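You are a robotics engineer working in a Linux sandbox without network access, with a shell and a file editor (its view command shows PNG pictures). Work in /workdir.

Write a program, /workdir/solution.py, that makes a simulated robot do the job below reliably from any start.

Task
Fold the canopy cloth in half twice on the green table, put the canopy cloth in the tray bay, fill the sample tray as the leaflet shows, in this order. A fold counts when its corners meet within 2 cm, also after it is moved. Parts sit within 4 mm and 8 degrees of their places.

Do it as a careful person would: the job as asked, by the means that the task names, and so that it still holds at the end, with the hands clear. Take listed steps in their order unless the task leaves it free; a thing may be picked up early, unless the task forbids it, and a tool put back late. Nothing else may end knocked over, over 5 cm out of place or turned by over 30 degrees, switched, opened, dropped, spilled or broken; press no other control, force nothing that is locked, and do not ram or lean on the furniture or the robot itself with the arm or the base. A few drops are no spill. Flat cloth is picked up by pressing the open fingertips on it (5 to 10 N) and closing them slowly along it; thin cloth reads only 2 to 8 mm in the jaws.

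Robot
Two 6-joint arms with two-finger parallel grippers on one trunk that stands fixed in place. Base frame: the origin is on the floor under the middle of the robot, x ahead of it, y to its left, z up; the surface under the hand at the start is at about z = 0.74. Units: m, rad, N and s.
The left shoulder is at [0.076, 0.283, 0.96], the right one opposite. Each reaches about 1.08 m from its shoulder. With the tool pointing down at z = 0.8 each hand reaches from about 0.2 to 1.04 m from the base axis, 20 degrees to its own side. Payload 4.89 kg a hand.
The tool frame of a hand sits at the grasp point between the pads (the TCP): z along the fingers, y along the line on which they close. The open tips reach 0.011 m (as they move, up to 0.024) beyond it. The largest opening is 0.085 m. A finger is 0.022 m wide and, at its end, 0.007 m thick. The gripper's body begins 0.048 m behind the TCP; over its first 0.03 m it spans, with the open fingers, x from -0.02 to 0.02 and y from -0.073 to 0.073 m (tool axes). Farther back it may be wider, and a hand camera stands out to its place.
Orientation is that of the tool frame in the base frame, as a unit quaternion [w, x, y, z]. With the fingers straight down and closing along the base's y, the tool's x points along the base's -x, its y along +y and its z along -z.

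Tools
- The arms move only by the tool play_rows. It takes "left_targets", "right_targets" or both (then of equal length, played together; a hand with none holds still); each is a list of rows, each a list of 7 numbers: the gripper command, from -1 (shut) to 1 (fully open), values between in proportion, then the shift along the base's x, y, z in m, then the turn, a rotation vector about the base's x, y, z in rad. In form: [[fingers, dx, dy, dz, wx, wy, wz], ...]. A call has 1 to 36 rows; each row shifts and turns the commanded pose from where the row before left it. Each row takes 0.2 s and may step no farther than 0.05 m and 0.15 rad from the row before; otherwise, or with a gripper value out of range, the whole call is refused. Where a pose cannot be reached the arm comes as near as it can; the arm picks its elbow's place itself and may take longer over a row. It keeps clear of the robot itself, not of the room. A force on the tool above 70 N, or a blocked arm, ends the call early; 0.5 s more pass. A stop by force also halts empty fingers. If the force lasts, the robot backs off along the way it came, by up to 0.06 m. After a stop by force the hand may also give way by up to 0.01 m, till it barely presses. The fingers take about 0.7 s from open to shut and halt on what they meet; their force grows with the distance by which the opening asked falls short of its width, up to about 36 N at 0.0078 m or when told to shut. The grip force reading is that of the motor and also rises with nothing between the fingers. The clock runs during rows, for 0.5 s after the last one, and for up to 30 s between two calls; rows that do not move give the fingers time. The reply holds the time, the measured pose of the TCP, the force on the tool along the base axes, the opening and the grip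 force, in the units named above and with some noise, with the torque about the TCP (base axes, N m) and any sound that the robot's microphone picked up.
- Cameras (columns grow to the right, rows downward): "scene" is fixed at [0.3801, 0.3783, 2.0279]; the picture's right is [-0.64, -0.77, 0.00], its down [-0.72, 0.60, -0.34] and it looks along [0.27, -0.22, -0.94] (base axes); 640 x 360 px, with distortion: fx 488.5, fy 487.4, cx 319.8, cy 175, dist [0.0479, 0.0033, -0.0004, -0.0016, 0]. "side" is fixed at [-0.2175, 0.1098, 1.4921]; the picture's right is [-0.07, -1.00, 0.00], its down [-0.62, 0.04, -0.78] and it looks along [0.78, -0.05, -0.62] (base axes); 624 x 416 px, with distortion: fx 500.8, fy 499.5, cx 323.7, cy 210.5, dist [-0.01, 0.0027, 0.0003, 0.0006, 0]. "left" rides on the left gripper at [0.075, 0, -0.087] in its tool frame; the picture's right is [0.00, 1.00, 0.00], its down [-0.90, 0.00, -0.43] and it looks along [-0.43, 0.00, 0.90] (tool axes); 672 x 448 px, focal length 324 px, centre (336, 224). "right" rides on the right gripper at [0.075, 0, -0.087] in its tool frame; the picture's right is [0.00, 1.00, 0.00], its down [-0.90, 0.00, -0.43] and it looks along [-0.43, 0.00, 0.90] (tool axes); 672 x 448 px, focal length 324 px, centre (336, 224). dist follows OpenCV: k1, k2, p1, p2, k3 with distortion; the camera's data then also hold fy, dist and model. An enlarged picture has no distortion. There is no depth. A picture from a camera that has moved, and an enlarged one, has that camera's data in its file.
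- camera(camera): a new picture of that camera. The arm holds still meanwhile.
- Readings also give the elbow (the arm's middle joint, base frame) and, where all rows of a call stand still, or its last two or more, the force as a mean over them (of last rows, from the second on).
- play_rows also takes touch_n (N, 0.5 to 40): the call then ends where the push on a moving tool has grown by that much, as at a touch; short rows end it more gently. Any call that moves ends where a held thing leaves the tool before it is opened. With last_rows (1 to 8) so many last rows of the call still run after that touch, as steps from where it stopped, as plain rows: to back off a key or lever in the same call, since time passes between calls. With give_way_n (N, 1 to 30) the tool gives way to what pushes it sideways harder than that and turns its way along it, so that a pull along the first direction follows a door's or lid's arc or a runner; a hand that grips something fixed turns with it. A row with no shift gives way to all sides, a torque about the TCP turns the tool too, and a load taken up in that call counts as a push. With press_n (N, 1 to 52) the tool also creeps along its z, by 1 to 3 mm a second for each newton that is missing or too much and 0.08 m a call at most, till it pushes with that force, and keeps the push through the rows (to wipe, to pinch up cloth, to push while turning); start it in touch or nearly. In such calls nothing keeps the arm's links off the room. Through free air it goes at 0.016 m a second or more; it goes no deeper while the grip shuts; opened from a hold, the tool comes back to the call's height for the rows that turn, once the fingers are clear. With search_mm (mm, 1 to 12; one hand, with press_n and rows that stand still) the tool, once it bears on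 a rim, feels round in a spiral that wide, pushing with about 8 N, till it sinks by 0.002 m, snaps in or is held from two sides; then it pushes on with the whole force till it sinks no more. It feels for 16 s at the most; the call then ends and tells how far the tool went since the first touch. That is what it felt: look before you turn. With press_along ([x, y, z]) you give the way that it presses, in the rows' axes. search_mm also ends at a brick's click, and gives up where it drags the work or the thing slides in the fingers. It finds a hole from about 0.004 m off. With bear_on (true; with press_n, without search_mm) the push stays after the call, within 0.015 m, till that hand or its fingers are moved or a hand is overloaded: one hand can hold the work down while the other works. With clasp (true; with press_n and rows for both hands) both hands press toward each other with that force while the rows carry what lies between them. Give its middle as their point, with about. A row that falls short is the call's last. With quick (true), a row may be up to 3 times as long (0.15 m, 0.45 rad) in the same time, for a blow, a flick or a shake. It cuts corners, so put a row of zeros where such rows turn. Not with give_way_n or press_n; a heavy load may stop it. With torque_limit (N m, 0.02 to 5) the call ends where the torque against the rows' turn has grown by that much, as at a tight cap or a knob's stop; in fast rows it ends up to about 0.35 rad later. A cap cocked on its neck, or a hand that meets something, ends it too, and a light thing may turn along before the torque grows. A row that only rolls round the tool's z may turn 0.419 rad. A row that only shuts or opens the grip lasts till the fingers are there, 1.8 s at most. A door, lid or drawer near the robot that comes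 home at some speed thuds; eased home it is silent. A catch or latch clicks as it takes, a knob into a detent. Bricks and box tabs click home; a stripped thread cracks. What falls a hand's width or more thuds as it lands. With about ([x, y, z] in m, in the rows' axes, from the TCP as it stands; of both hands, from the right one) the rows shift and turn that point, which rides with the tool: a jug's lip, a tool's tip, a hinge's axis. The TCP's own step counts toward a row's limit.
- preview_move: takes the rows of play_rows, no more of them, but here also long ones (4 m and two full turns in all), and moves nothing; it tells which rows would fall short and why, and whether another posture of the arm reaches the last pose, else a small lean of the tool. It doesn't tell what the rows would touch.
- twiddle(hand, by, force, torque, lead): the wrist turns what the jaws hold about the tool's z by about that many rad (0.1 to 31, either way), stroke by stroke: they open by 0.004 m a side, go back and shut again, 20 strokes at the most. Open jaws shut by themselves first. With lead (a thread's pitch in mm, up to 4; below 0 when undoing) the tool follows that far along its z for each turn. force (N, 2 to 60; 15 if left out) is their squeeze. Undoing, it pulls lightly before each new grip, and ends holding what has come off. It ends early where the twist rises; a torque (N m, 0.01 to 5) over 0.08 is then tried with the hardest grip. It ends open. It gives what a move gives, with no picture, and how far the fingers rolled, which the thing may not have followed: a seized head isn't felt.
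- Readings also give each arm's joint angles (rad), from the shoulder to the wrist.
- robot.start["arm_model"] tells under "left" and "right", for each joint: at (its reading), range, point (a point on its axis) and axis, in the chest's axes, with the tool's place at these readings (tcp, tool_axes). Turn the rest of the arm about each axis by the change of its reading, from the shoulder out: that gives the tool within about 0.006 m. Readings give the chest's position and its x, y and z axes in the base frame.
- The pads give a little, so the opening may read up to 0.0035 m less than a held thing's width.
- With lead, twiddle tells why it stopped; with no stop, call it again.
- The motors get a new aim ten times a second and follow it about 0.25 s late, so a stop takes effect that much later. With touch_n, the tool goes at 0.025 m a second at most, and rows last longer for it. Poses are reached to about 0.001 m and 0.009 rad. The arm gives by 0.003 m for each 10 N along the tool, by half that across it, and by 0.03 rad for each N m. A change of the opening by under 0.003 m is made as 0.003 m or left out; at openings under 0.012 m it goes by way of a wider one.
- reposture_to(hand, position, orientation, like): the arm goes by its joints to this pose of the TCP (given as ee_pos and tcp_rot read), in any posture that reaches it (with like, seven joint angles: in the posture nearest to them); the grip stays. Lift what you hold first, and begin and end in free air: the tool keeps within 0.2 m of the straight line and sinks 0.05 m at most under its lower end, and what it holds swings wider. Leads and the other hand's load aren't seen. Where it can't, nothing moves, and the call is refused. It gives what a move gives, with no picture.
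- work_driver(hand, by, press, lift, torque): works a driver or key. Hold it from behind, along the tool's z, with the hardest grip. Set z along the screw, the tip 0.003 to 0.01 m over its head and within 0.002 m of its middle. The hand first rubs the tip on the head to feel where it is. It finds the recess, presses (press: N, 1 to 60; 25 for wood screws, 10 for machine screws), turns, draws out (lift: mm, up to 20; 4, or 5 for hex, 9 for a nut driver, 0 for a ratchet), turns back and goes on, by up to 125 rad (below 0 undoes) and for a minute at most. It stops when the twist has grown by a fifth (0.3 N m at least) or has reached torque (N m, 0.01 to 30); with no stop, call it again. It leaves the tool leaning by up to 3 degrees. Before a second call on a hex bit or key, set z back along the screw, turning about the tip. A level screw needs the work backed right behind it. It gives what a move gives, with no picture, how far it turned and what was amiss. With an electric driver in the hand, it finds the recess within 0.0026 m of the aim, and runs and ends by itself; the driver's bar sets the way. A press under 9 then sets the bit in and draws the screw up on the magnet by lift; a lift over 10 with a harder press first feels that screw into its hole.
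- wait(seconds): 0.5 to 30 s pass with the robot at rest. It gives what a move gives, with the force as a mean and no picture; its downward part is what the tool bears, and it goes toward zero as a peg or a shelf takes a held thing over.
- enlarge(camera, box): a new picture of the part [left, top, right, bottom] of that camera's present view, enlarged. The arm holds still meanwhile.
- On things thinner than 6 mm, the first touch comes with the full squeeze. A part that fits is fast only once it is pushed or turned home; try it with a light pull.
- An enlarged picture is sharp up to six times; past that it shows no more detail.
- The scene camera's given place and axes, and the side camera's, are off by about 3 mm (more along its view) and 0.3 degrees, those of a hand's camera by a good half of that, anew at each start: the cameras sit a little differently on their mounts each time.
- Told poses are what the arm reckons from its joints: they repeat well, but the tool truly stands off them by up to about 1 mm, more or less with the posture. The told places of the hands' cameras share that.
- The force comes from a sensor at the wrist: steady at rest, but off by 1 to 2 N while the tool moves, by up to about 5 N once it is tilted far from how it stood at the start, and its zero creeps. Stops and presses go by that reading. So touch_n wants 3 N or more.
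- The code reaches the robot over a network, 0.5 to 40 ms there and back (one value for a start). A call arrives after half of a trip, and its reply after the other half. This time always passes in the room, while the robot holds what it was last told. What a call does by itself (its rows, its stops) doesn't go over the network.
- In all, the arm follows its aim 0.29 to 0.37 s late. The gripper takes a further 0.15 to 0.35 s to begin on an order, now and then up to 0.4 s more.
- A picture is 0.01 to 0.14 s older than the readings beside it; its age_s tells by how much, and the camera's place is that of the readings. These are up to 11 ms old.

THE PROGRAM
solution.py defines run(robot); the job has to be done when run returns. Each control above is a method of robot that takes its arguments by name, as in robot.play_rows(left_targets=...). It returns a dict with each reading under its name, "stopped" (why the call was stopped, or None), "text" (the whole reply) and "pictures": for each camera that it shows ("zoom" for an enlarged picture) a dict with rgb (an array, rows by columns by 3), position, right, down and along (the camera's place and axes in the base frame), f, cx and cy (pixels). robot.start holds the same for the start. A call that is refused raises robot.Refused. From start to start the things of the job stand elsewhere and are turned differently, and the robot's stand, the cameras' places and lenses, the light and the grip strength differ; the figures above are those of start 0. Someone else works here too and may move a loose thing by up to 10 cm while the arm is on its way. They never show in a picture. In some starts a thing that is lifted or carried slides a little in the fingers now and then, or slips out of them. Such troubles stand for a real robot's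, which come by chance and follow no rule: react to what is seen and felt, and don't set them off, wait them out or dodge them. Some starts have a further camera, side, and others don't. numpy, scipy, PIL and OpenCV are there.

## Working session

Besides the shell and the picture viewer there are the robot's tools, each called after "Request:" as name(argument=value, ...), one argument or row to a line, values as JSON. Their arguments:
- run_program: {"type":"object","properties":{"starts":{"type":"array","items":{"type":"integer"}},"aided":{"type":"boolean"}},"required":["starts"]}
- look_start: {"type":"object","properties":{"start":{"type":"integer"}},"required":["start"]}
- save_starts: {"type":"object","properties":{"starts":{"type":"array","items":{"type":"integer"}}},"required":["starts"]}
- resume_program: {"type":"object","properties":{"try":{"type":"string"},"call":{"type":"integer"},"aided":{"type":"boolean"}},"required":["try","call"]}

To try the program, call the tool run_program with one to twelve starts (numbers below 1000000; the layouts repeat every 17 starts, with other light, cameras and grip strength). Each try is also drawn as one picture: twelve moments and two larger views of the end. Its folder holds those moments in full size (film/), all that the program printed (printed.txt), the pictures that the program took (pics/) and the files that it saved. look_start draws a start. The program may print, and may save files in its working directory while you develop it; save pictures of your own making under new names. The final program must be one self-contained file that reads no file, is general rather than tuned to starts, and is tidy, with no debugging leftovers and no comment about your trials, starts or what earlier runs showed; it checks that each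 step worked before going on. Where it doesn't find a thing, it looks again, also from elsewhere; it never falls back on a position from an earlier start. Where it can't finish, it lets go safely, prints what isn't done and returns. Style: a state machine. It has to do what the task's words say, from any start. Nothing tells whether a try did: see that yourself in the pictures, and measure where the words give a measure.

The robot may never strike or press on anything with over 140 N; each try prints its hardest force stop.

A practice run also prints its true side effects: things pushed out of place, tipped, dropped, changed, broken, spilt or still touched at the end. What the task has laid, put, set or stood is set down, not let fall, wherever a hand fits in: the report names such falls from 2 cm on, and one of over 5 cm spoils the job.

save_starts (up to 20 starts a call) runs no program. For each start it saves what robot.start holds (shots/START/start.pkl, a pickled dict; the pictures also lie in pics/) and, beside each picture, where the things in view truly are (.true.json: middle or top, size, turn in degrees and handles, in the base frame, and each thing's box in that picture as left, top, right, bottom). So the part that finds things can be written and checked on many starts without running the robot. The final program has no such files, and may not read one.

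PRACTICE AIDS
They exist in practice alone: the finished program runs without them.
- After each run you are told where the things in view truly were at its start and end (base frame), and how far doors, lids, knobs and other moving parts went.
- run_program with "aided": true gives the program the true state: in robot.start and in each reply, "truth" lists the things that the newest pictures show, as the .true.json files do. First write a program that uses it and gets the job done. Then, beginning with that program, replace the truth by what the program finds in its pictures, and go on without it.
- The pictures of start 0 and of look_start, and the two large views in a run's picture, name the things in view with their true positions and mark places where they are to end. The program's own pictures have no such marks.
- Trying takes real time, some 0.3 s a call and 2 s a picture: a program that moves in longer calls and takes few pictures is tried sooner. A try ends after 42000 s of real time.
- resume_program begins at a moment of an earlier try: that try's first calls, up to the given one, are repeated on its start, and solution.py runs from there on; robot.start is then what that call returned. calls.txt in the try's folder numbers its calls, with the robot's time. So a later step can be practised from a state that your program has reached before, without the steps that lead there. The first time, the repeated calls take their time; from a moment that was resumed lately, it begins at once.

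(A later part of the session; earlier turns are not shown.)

```bash
cd /workdir; ls; wc -l src/*.py
```

```text
__pycache__
build.sh
dev.py
fake.py
fake2.py
fake3.py
kite.py
lib0.py
mont.py
pdata.py
pics
runs
sheet.py
shots
snaps.py
solution.py
src
src_020
src_021
src_022
src_024
src_028
src_029
start0
t10.py
t11.py
t12.py
t13.py
t14.py
t15.py
t16.py
t17.py
t18.py
t19.py
t2.py
t20.py
t21.py
t22.py
t3.py
t4.py
t5.py
t6.py
t7.py
t8.py
t9.py
t_scene.py
tab.py
tmp
vis.py
vw.py
   466 src/a_base.py
   268 src/b_scene.py
   161 src/c_sheet.py
   524 src/d_cloth.py
   114 src/dbg.py
   285 src/e_parts.py
   189 src/f_fill.py
   244 src/g_job.py
    37 src/x_carry.py
    10 src/x_look.py
     5 src/x_parts.py
    73 src/x_pinch.py
     2 src/x_res.py
    21 src/x_spread.py
  2399 total
```

```bash
cd /workdir; cat src/a_base.py
```

```text
import collections
import copy

import cv2
import numpy as np
from scipy import ndimage, optimize
from scipy.spatial.transform import Rotation

HANDS = ("left", "right")
OUTWARD = {"left": -1.0, "right": 1.0}
UP = np.array([0.0, 0.0, 1.0])
FINGERS_DOWN = Rotation.from_quat([0, 1, 0, 0])
JAW_MAX = 0.085
LENS = np.array([0.075, 0.0, -0.087])
SIGHT = np.array([-0.18, 0.0, 0.984])


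# ---------------------------------------------------------------- geometry

def norm(v):
    return float(np.linalg.norm(v))


def unit(v):
    v = np.asarray(v, float)
    return v / max(norm(v), 1e-9)


def wrap(angle, period=2 * np.pi):
    return (angle + period / 2) % period - period / 2


def heading(v):
    return float(np.arctan2(v[1], v[0]))


def toward(angle):
    return np.array([np.cos(angle), np.sin(angle)])


def left_of(v):
    return np.array([-v[1], v[0]])


def turned(v, angle):
    return np.asarray(v) @ np.array([toward(angle), left_of(toward(angle))])


def at(xy, z):
    return np.array([xy[0], xy[1], z], float)


class Frame:
    """A level frame, given by its origin and turn in the frame that it is based on."""

    def __init__(self, origin, yaw):
        self.origin = np.array(origin, float)
        self.yaw = float(yaw)
        self.axes = Rotation.from_euler("z", yaw).as_matrix()

    def to_base(self, p):
        return self.origin + np.asarray(p) @ self.axes.T

    def from_base(self, p):
        return (np.asarray(p) - self.origin) @ self.axes

    def nudged(self, x, y, yaw, z=0.0):
        return Frame(self.origin + [x, y, z], self.yaw + yaw)


class Pose:
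    """A tool pose: place, turn about the upright, and the lean of the fingers.

    With no lean the hand's camera sits opposite to toward(yaw) and the jaws
    close across it. The lean is a level vector: where the fingers point, in rad.
    """

    def __init__(self, p, yaw, lean=(0.0, 0.0)):
        self.p = np.array(p, float)
        self.yaw = float(yaw)
        self.lean = np.array(lean, float)
        tilt = Rotation.from_rotvec([self.lean[1], -self.lean[0], 0.0])
        self.rot = tilt * Rotation.from_rotvec(self.yaw * UP) * FINGERS_DOWN
        self.axes = self.rot.as_matrix()

    @staticmethod
    def of(p, rot):
        z = rot.apply(UP)
        lean = unit(z[:2]) * np.arccos(np.clip(-z[2], -1, 1))
        level = Rotation.from_rotvec([-lean[1], lean[0], 0.0]) * rot
        return Pose(p, heading(level.apply([-1.0, 0, 0])), lean)

    def moved(self, shift):
        return Pose(self.p + shift, self.yaw, self.lean)

    def backed(self, distance):
        return self.moved(-distance * self.axes[:, 2])

    def placed(self, p):
        return Pose(p, self.yaw, self.lean)

    def blend(self, other, s):
        return Pose(self.p + s * (other.p - self.p), self.yaw + s * (other.yaw - self.yaw),
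                    self.lean + s * (other.lean - self.lean))


class View:
    """A picture with its camera's data, in a given frame."""

    def __init__(self, picture, frame):
        self.rgb = np.asarray(picture["rgb"])
        self.height, self.width = self.rgb.shape[:2]
        self.eye = frame.from_base(picture["position"])
        axes = np.array([picture[k] for k in ("right", "down", "along")], float) @ frame.axes
        self.axes = Rotation.from_matrix(axes).as_matrix()
        self.focal = np.array([picture["f"], picture.get("fy", picture["f"])], float)
        self.centre = np.array([picture["cx"], picture["cy"]], float) - 0.5
        self.dist = np.array(picture.get("dist", np.zeros(5)), float)
        self.free = np.pad(np.ones((self.height - 4, self.width - 4), np.uint8), 2)

    def remounted(self, error):
        """The same picture from a camera that is shifted and turned by error, in its own axes."""
        view = copy.copy(self)
        view.eye = self.eye + error[:3] @ self.axes
        view.axes = Rotation.from_rotvec(error[3:]).as_matrix() @ self.axes
        return view

    def _bend(self, n):
        k1, k2, p1, p2, k3 = self.dist[:5]
        x, y = n[..., 0], n[..., 1]
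        r2 = np.minimum(x * x + y * y, 3.0)
        k = 1 + r2 * (k1 + r2 * (k2 + r2 * k3))
        return np.stack([x * k + 2 * p1 * x * y + p2 * (r2 + 2 * x * x),
                         y * k + p1 * (r2 + 2 * y * y) + 2 * p2 * x * y], -1)

    def pixel(self, points):
        c = (np.asarray(points, float) - self.eye) @ self.axes.T
        n = c[..., :2] / np.maximum(c[..., 2:], 1e-4)
        return (self._bend(n) if self.dist.any() else n) * self.focal + self.centre

    def ray(self, pixels):
        seen = (np.asarray(pixels, float) - self.centre) / self.focal
        n = seen
        if self.dist.any():
            for _ in range(6):
                n = n + seen - self._bend(n)
        return np.concatenate([n, np.ones_like(n[..., :1])], -1) @ self.axes

    def ground(self, pixels, z=0.0):
        ray = self.ray(pixels)
        return self.eye + ray * ((z - self.eye[2]) / ray[..., 2:])

    def shows(self, points):
        uv = np.round(np.clip(self.pixel(points), 0, [self.width - 1, self.height - 1])).astype(int)
        return self.free[uv[..., 1], uv[..., 0]] > 0

    def without(self, things):
        """The same picture, in which these things count as not seen."""
        view = copy.copy(self)
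        view.free = self.free.copy()
        for thing in things:
            view.hide(thing.points())
        return view

    def box(self, points):
        """The part of the picture to enlarge for these points."""
        uv = self.pixel(points)
        size = np.array([self.width, self.height])
        half = size / 2 * np.clip((np.ptp(uv, axis=0) / size).max(), 1 / 6, 1)
        centre = np.clip((uv.min(0) + uv.max(0)) / 2, half, size - half)
        return [*(centre - half), *(centre + half)]

    def hide(self, points):
        """Marks what lies behind the hull of these points as not seen."""
        points = points[(points - self.eye) @ self.axes[2] > 0.01]
        if len(points) > 2:
            hull = cv2.convexHull(np.clip(self.pixel(points), -9999, 9999).astype(np.int32))
            cv2.fillConvexPoly(self.free, hull, 0)
            cv2.polylines(self.free, [hull], True, 0, int(self.focal[0] / 30))

    def sample(self, points, image=None):
        """The picture's values at a 2-D array of points; 0 outside of it."""
        uv = np.clip(self.pixel(points), -9, 9999).astype(np.float32)
        return cv2.remap(self.rgb if image is None else image, uv[..., 0], uv[..., 1], cv2.INTER_LINEAR)


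class Grid:
    """A raster over the table: columns along x, rows along y."""

    def __init__(self, low, high, step):
        self.low, self.step = np.array(low, float), step
        self.size = np.round((np.array(high) - self.low) / step).astype(int) + 1

    def points(self, z=0.0):
        x, y = np.meshgrid(*(self.low[k] + self.step * np.arange(self.size[k]) for k in (0, 1)))
        return np.stack([x, y, np.full_like(x, z)], -1)

    def cell(self, xy):
        return (np.asarray(xy)[..., :2] - self.low) / self.step

    def place(self, cells):
        return self.low + self.step * np.asarray(cells)

    def read(self, image, xy):
        cells = self.cell(xy)
        return ndimage.map_coordinates(image, [cells[..., 1], cells[..., 0]], order=1, output=float)


class Block:
    """Something in the way: an upright prism over a rectangle with round corners."""

    def __init__(self, centre, size, top, yaw=0.0, radius=0.0):
        self.centre, self.half = np.array(centre[:2], float), np.array(size, float) / 2
        self.top, self.radius = top, radius
        self.axes = np.array([toward(yaw), left_of(toward(yaw))])

    def beside(self, points):
        out = np.abs((points[..., :2] - self.centre) @ self.axes.T) - self.half
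        return np.linalg.norm(np.maximum(out, 0), axis=-1) + np.minimum(out.max(-1), 0) - self.radius

    def points(self):
        corners = self.centre + (self.half + self.radius) * [[1, 1], [1, -1], [-1, -1], [-1, 1]] @ self.axes
        return np.array([at(xy, z) for xy in corners for z in (0.0, self.top)])

    def gap(self, points):
        beside, above = self.beside(points), points[..., 2] - self.top
        return np.hypot(np.maximum(beside, 0), np.maximum(above, 0)) + np.minimum(np.maximum(beside, above), 0)


# ---------------------------------------------------------------- the robot

def finger_length(opening):
    """How far the fingertips reach beyond the TCP."""
    return float(np.interp(opening, [0, 0.045, 0.065, JAW_MAX], [0.0235, 0.0225, 0.019, 0.012]))


def hand_outline(opening):
    """Points on the outside of the fingers, and of the rest of the hand, in tool axes."""
    def skin(profile):
        rings = np.vstack([np.linspace(a, b, 5) for a, b in zip(profile, profile[1:])])
        return np.vstack([rings * [x, y, 1] for x in (-1, 0, 1) for y in (-1, 1)])

    half, tip = opening / 2, finger_length(opening)
    knuckle = 0.061 + 0.1 * opening, -0.061 - 0.29 * opening
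    fingers = skin([(0.011, half, tip - 0.037), (0.011, half, tip), (0.011, half + 0.007, tip),
                    (0.008, half + 0.013, tip - 0.006), (0.008, half + 0.013, tip - 0.036)])
    body = skin([(0.014, half + 0.014, tip - 0.038), (0.014, half + 0.031, tip - 0.045),
                 (0.014, *knuckle), (0.037, 0.03, -0.1), (0.037, 0.03, -0.15)])
    palm = skin([(0.019, 0.0, -0.047), (0.019, 0.025, -0.047)])
    camera = [(x, y, z) for x, z in ((0.088, -0.082), (0.066, -0.092), (0.097, -0.103), (-0.052, -0.082))
              for y in (-0.013, 0.013)]
    return fingers, np.vstack([body, palm, camera])


Posture = collections.namedtuple("Posture", "stretch pitch roll spine")


class Arm:
    """What one arm can reach, from the robot's own model of it."""

    THICK = np.array([0.07] * 7 + [0.06, 0.06, 0.05])

    def __init__(self, start, hand):
        model = start["arm_model"][hand]
        point = np.array(model["point"]) + start["chest position"]
        tcp = np.array(model["tcp"]) + start["chest position"]
        across = np.array(model["axis"][1])
        self.root = at(point[0], point[1][2])
        self.upper = norm(np.cross(point[3] - point[1], across))
        self.fore = norm(np.cross(point[4] - point[3], across))
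        self.offset = float((point[5] - point[0]) @ across)
        self.wrist = float((point[6] - point[5]) @ np.cross(across, UP))
        self.tool = norm(np.cross(tcp - point[5], model["axis"][5]))

    def posture(self, p, axes):
        """The share of its length that the arm stretches, the wrist's pitch and roll, and points along the arm."""
        x, _, z = axes.T
        head = p - self.tool * z
        bearing = self.bearing(head)
        ahead = at(toward(bearing), 0)
        outward = unit(np.cross(z, np.cross(UP, ahead)))
        wrist = head - self.wrist * outward
        far, high = (wrist - self.root) @ ahead, wrist[2] - self.root[2]
        span = np.hypot(far, high)
        rise = np.arctan2(high, far) + np.arccos(np.clip(
            (self.upper ** 2 + span ** 2 - self.fore ** 2) / (2 * self.upper * span), -1, 1))
        elbow = self.root + self.upper * (np.cos(rise) * ahead + np.sin(rise) * UP)
        end = self.root + far * ahead + high * UP
        spine = np.vstack([np.linspace(elbow, end, 6), (end + wrist) / 2, wrist, wrist - 0.03 * outward, head])
        roll = np.arctan2(np.cross(-x, outward) @ z, -x @ outward)
        pitch = heading([(end - elbow)[2], (end - elbow) @ ahead]) % (2 * np.pi) + heading([outward @ ahead, outward[2]])
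        return Posture(float(span / (self.upper + self.fore)), pitch, float(roll), spine)

    def bearing(self, p):
        w = p - self.root
        return heading(w) - float(np.arcsin(np.clip(self.offset / max(norm(w[:2]), 1e-6), -1, 1)))


class Rig:
    """Moves and pictures, in the frame of the work place."""

    STRETCH = 0.978
    PITCH = 4.68
    ROLL = 2.9

    def __init__(self, robot):
        self.robot = robot
        self.last = robot.start
        self.arms = {hand: Arm(robot.start, hand) for hand in HANDS}
        self.jaws = {hand: JAW_MAX for hand in HANDS}
        self.frame = Frame([0, 0, 0], 0)
        self.mounts = {hand: np.zeros(6) for hand in HANDS}
        self.blocks = {}

    def call(self, control, **arguments):
        reply = getattr(self.robot, control)(**arguments)
        if "left_ee_pos" in reply:
            self.last = reply
        return reply

    def view(self, camera, box=None):
        """A new picture, or that part of it enlarged."""
        if box is None:
            picture = self.call("camera", camera=camera)["pictures"][camera]
        else:
            picture = self.call("enlarge", camera=camera, box=[int(round(v)) for v in box])["pictures"]["zoom"]
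        view = View(picture, self.frame)
        if camera in HANDS:
            pose = self.pose(camera)
            fingers, body = hand_outline(self.width(camera))
            for part in (fingers, body[body[:, 0] < 0.02]):
                for side in (-1, 1):
                    view.hide(pose.p + part[part[:, 1] * side >= 0] @ pose.axes.T)
            view = view.remounted(self.mounts[camera])
        return view

    def wait(self, seconds):
        self.call("wait", seconds=seconds)

    def width(self, hand):
        return self.last[hand + "_width"]

    def force(self, hand):
        return np.array(self.last[hand + "_contact_force"]) @ self.frame.axes

    def pose(self, hand):
        w, x, y, z = self.last[hand + "_tcp_rot"]
        rot = Rotation.from_euler("z", -self.frame.yaw) * Rotation.from_quat([x, y, z, w])
        return Pose.of(self.frame.from_base(self.last[hand + "_ee_pos"]), rot)

    def tip(self, hand):
        pose = self.pose(hand)
        return pose.p + finger_length(self.width(hand)) * pose.axes[:, 2]

    def posture(self, hand, pose):
        posture = self.arms[hand].posture(self.frame.to_base(pose.p), self.frame.axes @ pose.axes)
        return posture._replace(spine=self.frame.from_base(posture.spine))

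    def bearing(self, hand, p):
        """The yaw at which the hand at p has its camera toward the arm."""
        return self.arms[hand].bearing(self.frame.to_base(p)) - self.frame.yaw

    def reaches(self, hand, pose):
        posture = self.posture(hand, pose)
        return posture.stretch <= self.STRETCH and posture.pitch <= self.PITCH and abs(posture.roll) <= self.ROLL

    def room(self, hand, pose, opening=0.0, without=()):
        """The least gap between the hand or its arm and the known things; fingers may touch the table."""
        fingers, body = (pose.p + points @ pose.axes.T for points in hand_outline(opening))
        spine = self.posture(hand, pose).spine
        gaps = [1.0]
        for name, block in self.blocks.items():
            if name not in without:
                gaps += [block.gap(body).min(), (block.gap(spine) - Arm.THICK).min()]
                if name != "table":
                    gaps.append(block.gap(fingers).min())
        return float(min(gaps))

    def apart(self, poses):
        """The least distance between the middle lines of the two arms at these poses."""
        left, right = (self.posture(hand, poses[hand]).spine for hand in HANDS)
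        return float(np.linalg.norm(left[:, None] - right, axis=-1).min())

    def tipped(self, hand, tip, yaw, lean=(0.0, 0.0), way=None, opening=0.0, most=1.1):
        """The pose with the fingertips at tip that leans no farther along way than the reach needs, or None."""
        way = toward(self.bearing(hand, tip)) if way is None else way
        for more in np.arange(0.0, most, 0.04):
            pose = Pose(tip, yaw, np.asarray(lean) + more * way)
            pose = pose.moved(-finger_length(opening) * pose.axes[:, 2])
            if self.reaches(hand, pose):
                return pose
        return None

    def facing(self, hand, target, distance, yaw=None):
        """The steepest pose from which the hand's camera has the target in the free part of its picture."""
        way = self.bearing(hand, target)
        for lean in np.arange(0.0, 1.1, 0.05):
            pose = Pose(target, way if yaw is None else yaw, lean * toward(way))
            pose = pose.moved(-pose.axes @ (LENS + distance * SIGHT))
            if self.reaches(hand, pose):
                break
        return pose

    def _unwound(self, hand, pose):
        bearing = self.bearing(hand, pose.p)
        return Pose(pose.p, bearing + wrap(pose.yaw - bearing), pose.lean)

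    def move(self, paths, speed=0.22, turn=0.7, jaws=None, **options):
        """Takes each hand through its list of poses, both in step; True unless it was stopped."""
        for hand, opening in (jaws or {}).items():
            self.jaws[hand] = opening
        paths = {hand: [self._unwound(hand, pose) for pose in [self.pose(hand)] + list(path)]
                 for hand, path in paths.items()}
        legs = len(next(iter(paths.values()))) - 1
        spans = [max(max(norm(p[k + 1].p - p[k].p) / speed,
                         (abs(p[k + 1].yaw - p[k].yaw) + norm(p[k + 1].lean - p[k].lean)) / turn, 1e-6)
                     for p in paths.values()) for k in range(legs)]
        ends = np.concatenate([[0], np.cumsum(spans)])
        count = int(np.ceil(ends[-1] / 0.2))
        pace = np.ones(count) if count < 3 else np.array([0.35, 0.75] + [1.0] * (count - 2) + [0.7, 0.3])
        marks = np.interp(np.cumsum(pace) / pace.sum() * ends[-1], ends, np.arange(legs + 1))
        rows = {}
        for hand, path in paths.items():
            poses = [path[0]]
            for mark in marks:
                k = min(int(mark), legs - 1)
                poses.append(path[k].blend(path[k + 1], mark - k))
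            rows[hand] = [self.row(hand, b.p - a.p, (b.rot * a.rot.inv()).as_rotvec())
                          for a, b in zip(poses, poses[1:])]
        return self.play(rows, **options)

    def go(self, hand, *poses, jaws=None, **options):
        return self.move({hand: poses}, jaws=None if jaws is None else {hand: jaws}, **options)

    def rest(self, hand):
        """A pose in which the hand is out of the other's way."""
        root = self.frame.from_base(self.arms[hand].root)[:2]
        p = at(root + 0.48 * unit([0.6 * OUTWARD[hand], -0.15] - root), 0.3)
        return self.tipped(hand, p, self.bearing(hand, p))

    def make_way(self, hand, pose, jaws=None):
        """Takes the hand to a pose in free air, and the other hand to its rest."""
        other = HANDS[hand == "left"]
        paths = {hand: [pose]}
        if norm(self.pose(other).p - self.rest(other).p) > 0.02:
            paths[other] = [self.rest(other)]
            if norm((self.pose(other).p - pose.p)[:2]) < 0.25:
                self.move({other: paths.pop(other)})
        return self.move(paths, jaws=None if jaws is None else {hand: jaws})

    def row(self, hand, shift=(0, 0, 0), spin=(0, 0, 0), jaws=None):
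        opening = self.jaws[hand] if jaws is None else jaws
        command = np.clip(2 * opening / JAW_MAX - 1, -1, 1)
        return [float(v) for v in (command, *self.frame.axes @ shift, *self.frame.axes @ spin)]

    def play(self, rows, **options):
        count = len(next(iter(rows.values())))
        for first in range(0, count, 36):
            part = {hand + "_targets": r[first:first + 36] for hand, r in rows.items()}
            if self.call("play_rows", **part, **options)["stopped"]:
                return False
        return True

    def set_jaws(self, jaws):
        self.jaws.update(jaws)
        self.play({hand: [self.row(hand)] for hand in jaws})
```

```bash
cd /workdir; cat src/b_scene.py
```

```text
# ---------------------------------------------------------------- seeing the table and the tray

TABLE_HEIGHT = 0.74
TABLE = np.array([1.2, 0.68])
FRONT = -TABLE[1] / 2
TRAY = np.array([0.212, 0.37])
RIM, PLATE, FLOOR = 0.024, 0.018, 0.005
BAY = np.array([0.0, 0.092])
BAY_SIZE = np.array([0.2, 0.174])
SOCKETS = [(np.array([x, y]), width / 2)
           for y, widths in ((-0.023, (0.041, 0.041)), (-0.083, (0.031, 0.0364)), (-0.143, (0.02, 0.025)))
           for x, width in zip((-0.075, -0.025, 0.025, 0.075), widths + widths[::-1])]


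def log_colours(rgb, blur=0.0):
    rgb = rgb.astype(np.float32)
    return np.log((cv2.GaussianBlur(rgb, (0, 0), blur) if blur else rgb) + 4)


def greenness(rgb):
    """About 1 on the table's own colour, 0 on anything else."""
    red, green, blue = log_colours(rgb, 0.7).transpose(2, 0, 1)
    excess = green - np.maximum(red, blue)
    level = np.median(excess[excess > 0.1]) if (excess > 0.1).any() else 1.0
    return np.clip(excess / level, 0, 1).astype(np.float32)


def brightness(rgb):
    return np.sqrt(rgb.astype(np.float32).mean(-1) / 255)


def inside(points, size, centre=(0.0, 0.0)):
    return (np.abs(np.asarray(points)[..., :2] - centre) <= np.asarray(size) / 2).all(-1)


def locate(grid, layers, reach, yaws):
    """Where, and how turned, stencils fit best on maps; layers are (map, stencil). Gives (score, xy, yaw)."""
    reach = round(reach / grid.step) * grid.step
    points = Grid([-reach] * 2, [reach] * 2, grid.step).points()[..., :2]
    best = (-np.inf, None, 0.0)
    for yaw in yaws:
        score = 0
        for image, stencil in layers:
            weights = stencil(turned(points, -yaw)).astype(np.float32)
            score = score + cv2.filter2D(image.astype(np.float32), -1, weights / np.abs(weights).sum(),
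                                         borderType=cv2.BORDER_CONSTANT)
        _, top, _, cell = cv2.minMaxLoc(score)
        if top > best[0]:
            best = (top, grid.place(cell), yaw)
    return best


class Edges:
    """Points on the edges of a thing, in its own frame, with normals toward the brighter side."""

    def __init__(self, points, normals):
        self.points, self.normals = np.array(points), np.array(normals)

    @staticmethod
    def line(start, end, z, count):
        """A straight edge that is brighter on its left."""
        normal = at(left_of(unit(np.subtract(end, start))), 0)
        return Edges(np.linspace(at(start, z), at(end, z), count), [normal] * count)

    @staticmethod
    def ring(centre, radius, z, count=24):
        normals = np.array([at(toward(angle), 0) for angle in np.arange(count) * 2 * np.pi / count])
        return Edges(at(centre, z) + radius * normals, normals)

    @staticmethod
    def joined(pieces):
        return Edges(np.vstack([e.points for e in pieces]), np.vstack([e.normals for e in pieces]))

    def find(self, view, image, frame, reach, least):
        """The edges that the picture shows within reach of where the frame has them, with their pixels."""
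        steps = np.linspace(-reach, reach, 41)
        probes = frame.to_base(self.points[:, None] + steps[:, None] * self.normals[:, None])
        pixel_step = np.median(np.linalg.norm(np.diff(view.pixel(probes), axis=1), axis=-1))
        blur = max(1.0, 1.0 / pixel_step)
        slope = ndimage.gaussian_filter1d(view.sample(probes, image), blur, axis=1, order=1, mode="nearest")
        if image.ndim == 3:
            slope = np.linalg.norm(slope, axis=-1)
        rows, peak = np.arange(len(slope)), slope[:, 1:-1].argmax(1) + 1
        before, top, after = (slope[rows, peak + k] for k in (-1, 0, 1))
        good = view.shows(probes).all(1) & (top * blur * 2.5 > least) & (top > np.maximum(before, after))
        shift = np.clip((after - before) / np.maximum(2 * (2 * top - before - after), 1e-9), -1, 1)
        spots = self.points + (steps[peak] + shift * (steps[1] - steps[0]))[:, None] * self.normals
        return Edges(self.points[good], self.normals[good]), view.pixel(frame.to_base(spots[good]))

    def misfit(self, view, pixels, frame):
        heights = frame.origin[2] + self.points[:, 2:]
        return ((frame.from_base(view.ground(pixels, heights)) - self.points) * self.normals).sum(1)


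def align(frame, view, layers, reaches, tolerance, turning=True):
    """Fits the frame to edges; layers are (edges, image, least step). Gives it with the number that fit."""
    misfit, free = np.array([]), np.array([1, 1, turning])
    for reach in reaches:
        found = [edges.find(view, image, frame, reach, least) for edges, image, least in layers]
        edges, pixels = Edges.joined([e for e, _ in found]), np.vstack([p for _, p in found])
        if len(pixels) < 10:
            return frame, 0
        fit = optimize.least_squares(
            lambda v: np.append(edges.misfit(view, pixels, frame.nudged(*v * free)), 0.02 * v * [1, 1, 0.1]),
            np.zeros(3), loss="cauchy", f_scale=max(tolerance / 2, reach / 8))
        frame, misfit = frame.nudged(*fit.x * free), fit.fun[:-3]
    return frame, int((np.abs(misfit) < tolerance).sum())


def find_table(views):
    """The frame at the middle of the table's top, y away from the robot, or None."""
    grid = Grid([-0.4, -1.2], [2.0, 1.2], 0.008)
    points = grid.points(TABLE_HEIGHT)
    evidence = sum(view.shows(points) * np.where(view.sample(points, greenness(view.rgb)) > 0.5, 1.0, -0.4)
                   for view in views)
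    layers = [(evidence, lambda p: inside(p, TABLE))]
    _, _, yaw = locate(grid, layers, 0.7, np.radians(np.arange(0, 180, 3)))
    score, xy, yaw = locate(grid, layers, 0.7, yaw + np.radians(np.arange(-2, 2.1, 0.5)))
    if score < 0.15:
        return None
    return Frame(at(xy, TABLE_HEIGHT), wrap(yaw + np.pi * (xy @ left_of(toward(yaw)) < 0)))


def table_error(view):
    """How the table's edges lie off the view's frame, or None if too little of them is seen."""
    x, y = TABLE / 2
    corners = [(-x, y), (-x, -y), (x, -y), (x, y)]
    edges = Edges.joined([Edges.line(a, b, 0.0, int(norm(np.subtract(a, b)) * 100)) for a, b in zip(corners, corners[1:])])
    hidden_side = ((view.eye - edges.points) * edges.normals).sum(1) > -0.02
    edges = Edges(edges.points[hidden_side], edges.normals[hidden_side])
    frame, count = align(Frame([0, 0, 0], 0), view, [(edges, greenness(view.rgb), 0.3)], (0.025, 0.01), 0.002)
    return frame if count >= 25 else None


def front_edge(view, x):
    """The y of the table's front edge at x, as a view from over the table shows it, or None."""
    edges = Edges.line((x - 0.2, FRONT), (x + 0.2, FRONT), 0.0, 60)
    frame, count = align(Frame([0, 0, 0], 0), view, [(edges, greenness(view.rgb), 0.3)], (0.018, 0.006), 0.0015)
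    return float(frame.to_base([x, FRONT, 0.0])[1]) if count >= 15 else None


class Leaflet(Block):
    """The leaflet: a board that leans back from its foot. The frame is at the middle of that foot."""

    WIDTH, DEPTH, HEIGHT, SLANT = 0.42, 0.195, 0.267, 0.55

    def __init__(self, frame):
        super().__init__(frame.to_base([0, self.DEPTH / 2, 0]), (self.WIDTH, self.DEPTH), self.HEIGHT, frame.yaw)
        self.frame = frame

    def points(self):
        side = [(0, 0), (self.SLANT * self.HEIGHT, self.HEIGHT), (self.DEPTH, 0)]
        return self.frame.to_base([(x, y, z) for x in (-self.WIDTH / 2, self.WIDTH / 2) for y, z in side])

    def gap(self, points):
        x, y, z = np.moveaxis(self.frame.from_base(points), -1, 0)
        aside = np.abs(x) - self.WIDTH / 2
        off = np.max([(self.SLANT * z - y) / np.hypot(1, self.SLANT), z - self.HEIGHT, y - self.DEPTH], 0)
        return np.hypot(np.maximum(aside, 0), np.maximum(off, 0)) + np.minimum(np.maximum(aside, off), 0)

    def refined(self, view):
        """The leaflet where this picture shows its lower edges, or itself if it does not."""
        x, z = self.WIDTH / 2, np.linspace(0.005, 0.11, 25)
        sides = [Edges(np.column_stack([np.full_like(z, side * x), self.SLANT * z, z]), [(side, 0, 0)] * len(z)) for side in (-1, 1)]
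        edges = Edges.joined(sides + [Edges.line((x, 0), (-x, 0), 0.0, 40)])
        frame, count = align(self.frame, view, [(edges, greenness(view.rgb), 0.3)], (0.015, 0.005), 0.002)
        return Leaflet(frame) if count >= 30 else self

    @staticmethod
    def search(view):
        """The leaflet as this picture shows it, or None."""
        grid = Grid(-TABLE / 2, TABLE / 2, 0.004)
        points = grid.points()
        green = view.shows(points) * (2 * view.sample(points, greenness(view.rgb)) - 1)

        def foot(p):
            board = inside(p, (Leaflet.WIDTH, 0.04), (0, 0.02))
            return 3.0 * (inside(p, (Leaflet.WIDTH + 0.05, 0.056), (0, 0.012)) & ~board) - board

        _, xy, yaw = locate(grid, [(green, foot)], 0.26, np.radians(np.arange(-16, 17, 2)))
        guess = Leaflet(Frame(at(xy, 0), yaw))
        leaflet = guess.refined(view)
        return None if leaflet is guess else leaflet


class Tray:
    """Where the sample tray lies, and which of its sockets are still open."""

    def __init__(self):
        self.frame = None
        self.open = set(range(len(SOCKETS)))
        self.table_colour = np.log([105.0, 140.0, 100.0])

    def place(self, xy, z=0.0):
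        return self.frame.to_base(at(xy, z))

    def block(self):
        return Block(self.frame.origin, TRAY, RIM, self.frame.yaw)

    def plate_edges(self):
        label = [(-0.0483, -0.165), (-0.0483, -0.1768), (0.0483, -0.1768), (0.0483, -0.165)]
        return Edges.joined([Edges.ring(*SOCKETS[k], PLATE) for k in self.open]
                            + [Edges.line((0.09, 0.0034), (-0.09, 0.0034), PLATE, 36)]
                            + [Edges.line(a, b, PLATE, 8) for a, b in zip(label, label[1:] + label[:1])])

    def rim_edges(self, view):
        x, y = TRAY / 2
        sides = []
        for start, end in (((-x, 0.01 - y), (-x, y - 0.01)), ((x, y - 0.01), (x, 0.01 - y)),
                           ((x - 0.01, -y), (0.01 - x, -y))):
            side = Edges.line(start, end, 0.0, 16)
            if (self.frame.from_base(view.eye) - side.points[0]) @ side.normals[0] < 0:
                side.points[:, 2] = RIM - 0.001
            sides.append(side)
        return Edges.joined(sides)

    def search(self, view):
        """Looks for the tray all over the table."""
        grid = Grid(-TABLE / 2 - 0.03, TABLE / 2, 0.004)
        points = grid.points(PLATE)
        seen = view.shows(points)
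        green = seen * (2 * view.sample(points, greenness(view.rgb)) - 1)
        light = view.sample(points, brightness(view.rgb))
        detail = seen * np.clip((light - cv2.GaussianBlur(light, (0, 0), 5)) / 0.06, -1, 1)

        def outline(p):
            return 3.0 * (inside(p, TRAY + 0.04) & ~inside(p, TRAY + 0.01)) - inside(p, TRAY)

        def plate(p):
            holes = sum(np.linalg.norm(p - SOCKETS[k][0], axis=-1) < SOCKETS[k][1] for k in self.open)
            return inside(p, (0.2, 0.18), (0, -0.085)) - 2.5 * holes - inside(p, (0.2, 0.03), (0, 0.02))

        _, xy, yaw = locate(grid, [(green, outline), (detail, plate)], 0.24, np.radians(np.arange(-180, 180, 4)))
        known, self.frame = self.frame, Frame(at(xy, 0), yaw)
        if self.follow(view, (0.01, 0.005, 0.003)):
            return True
        self.frame = known
        return False

    def follow(self, view, reaches=(0.005, 0.0025)):
        """Refines the tray's place; False if the picture does not show it near where it was."""
        light, green = brightness(view.rgb), greenness(view.rgb)
        plate = self.plate_edges()
        frame, count = align(self.frame, view, [(plate, light, 0.04), (self.rim_edges(view), green, 0.3)], reaches, 0.001)
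        if count < max(30, 0.45 * view.shows(frame.to_base(plate.points)).sum()):
            return False
        self.frame = frame
        return True

    def calibrate(self, views):
        """How the camera of these views truly sits on its mount, from how they show the sockets."""
        rings = Edges.joined([Edges.ring(*SOCKETS[k], PLATE) for k in self.open])
        found = [(view, *rings.find(view, brightness(view.rgb), self.frame, 0.003, 0.04))
                 for view in views if self.follow(view, (0.008, 0.004))]
        if len(found) < 3:
            return np.zeros(6)
        spread = np.array([0.002] * 3 + [0.004] * 3 + [0.02, 0.02, 0.05, 0.001])

        def misfit(v):
            frame = self.frame.nudged(*v[6:])
            return np.concatenate([edges.misfit(view.remounted(v[:6]), pixels, frame) / 0.0015
                                   for view, edges, pixels in found] + [v / spread])

        fit = optimize.least_squares(misfit, np.zeros(10), x_scale=spread, loss="soft_l1")
        self.frame = self.frame.nudged(*fit.x[6:9])
        return fit.x[:6]
```

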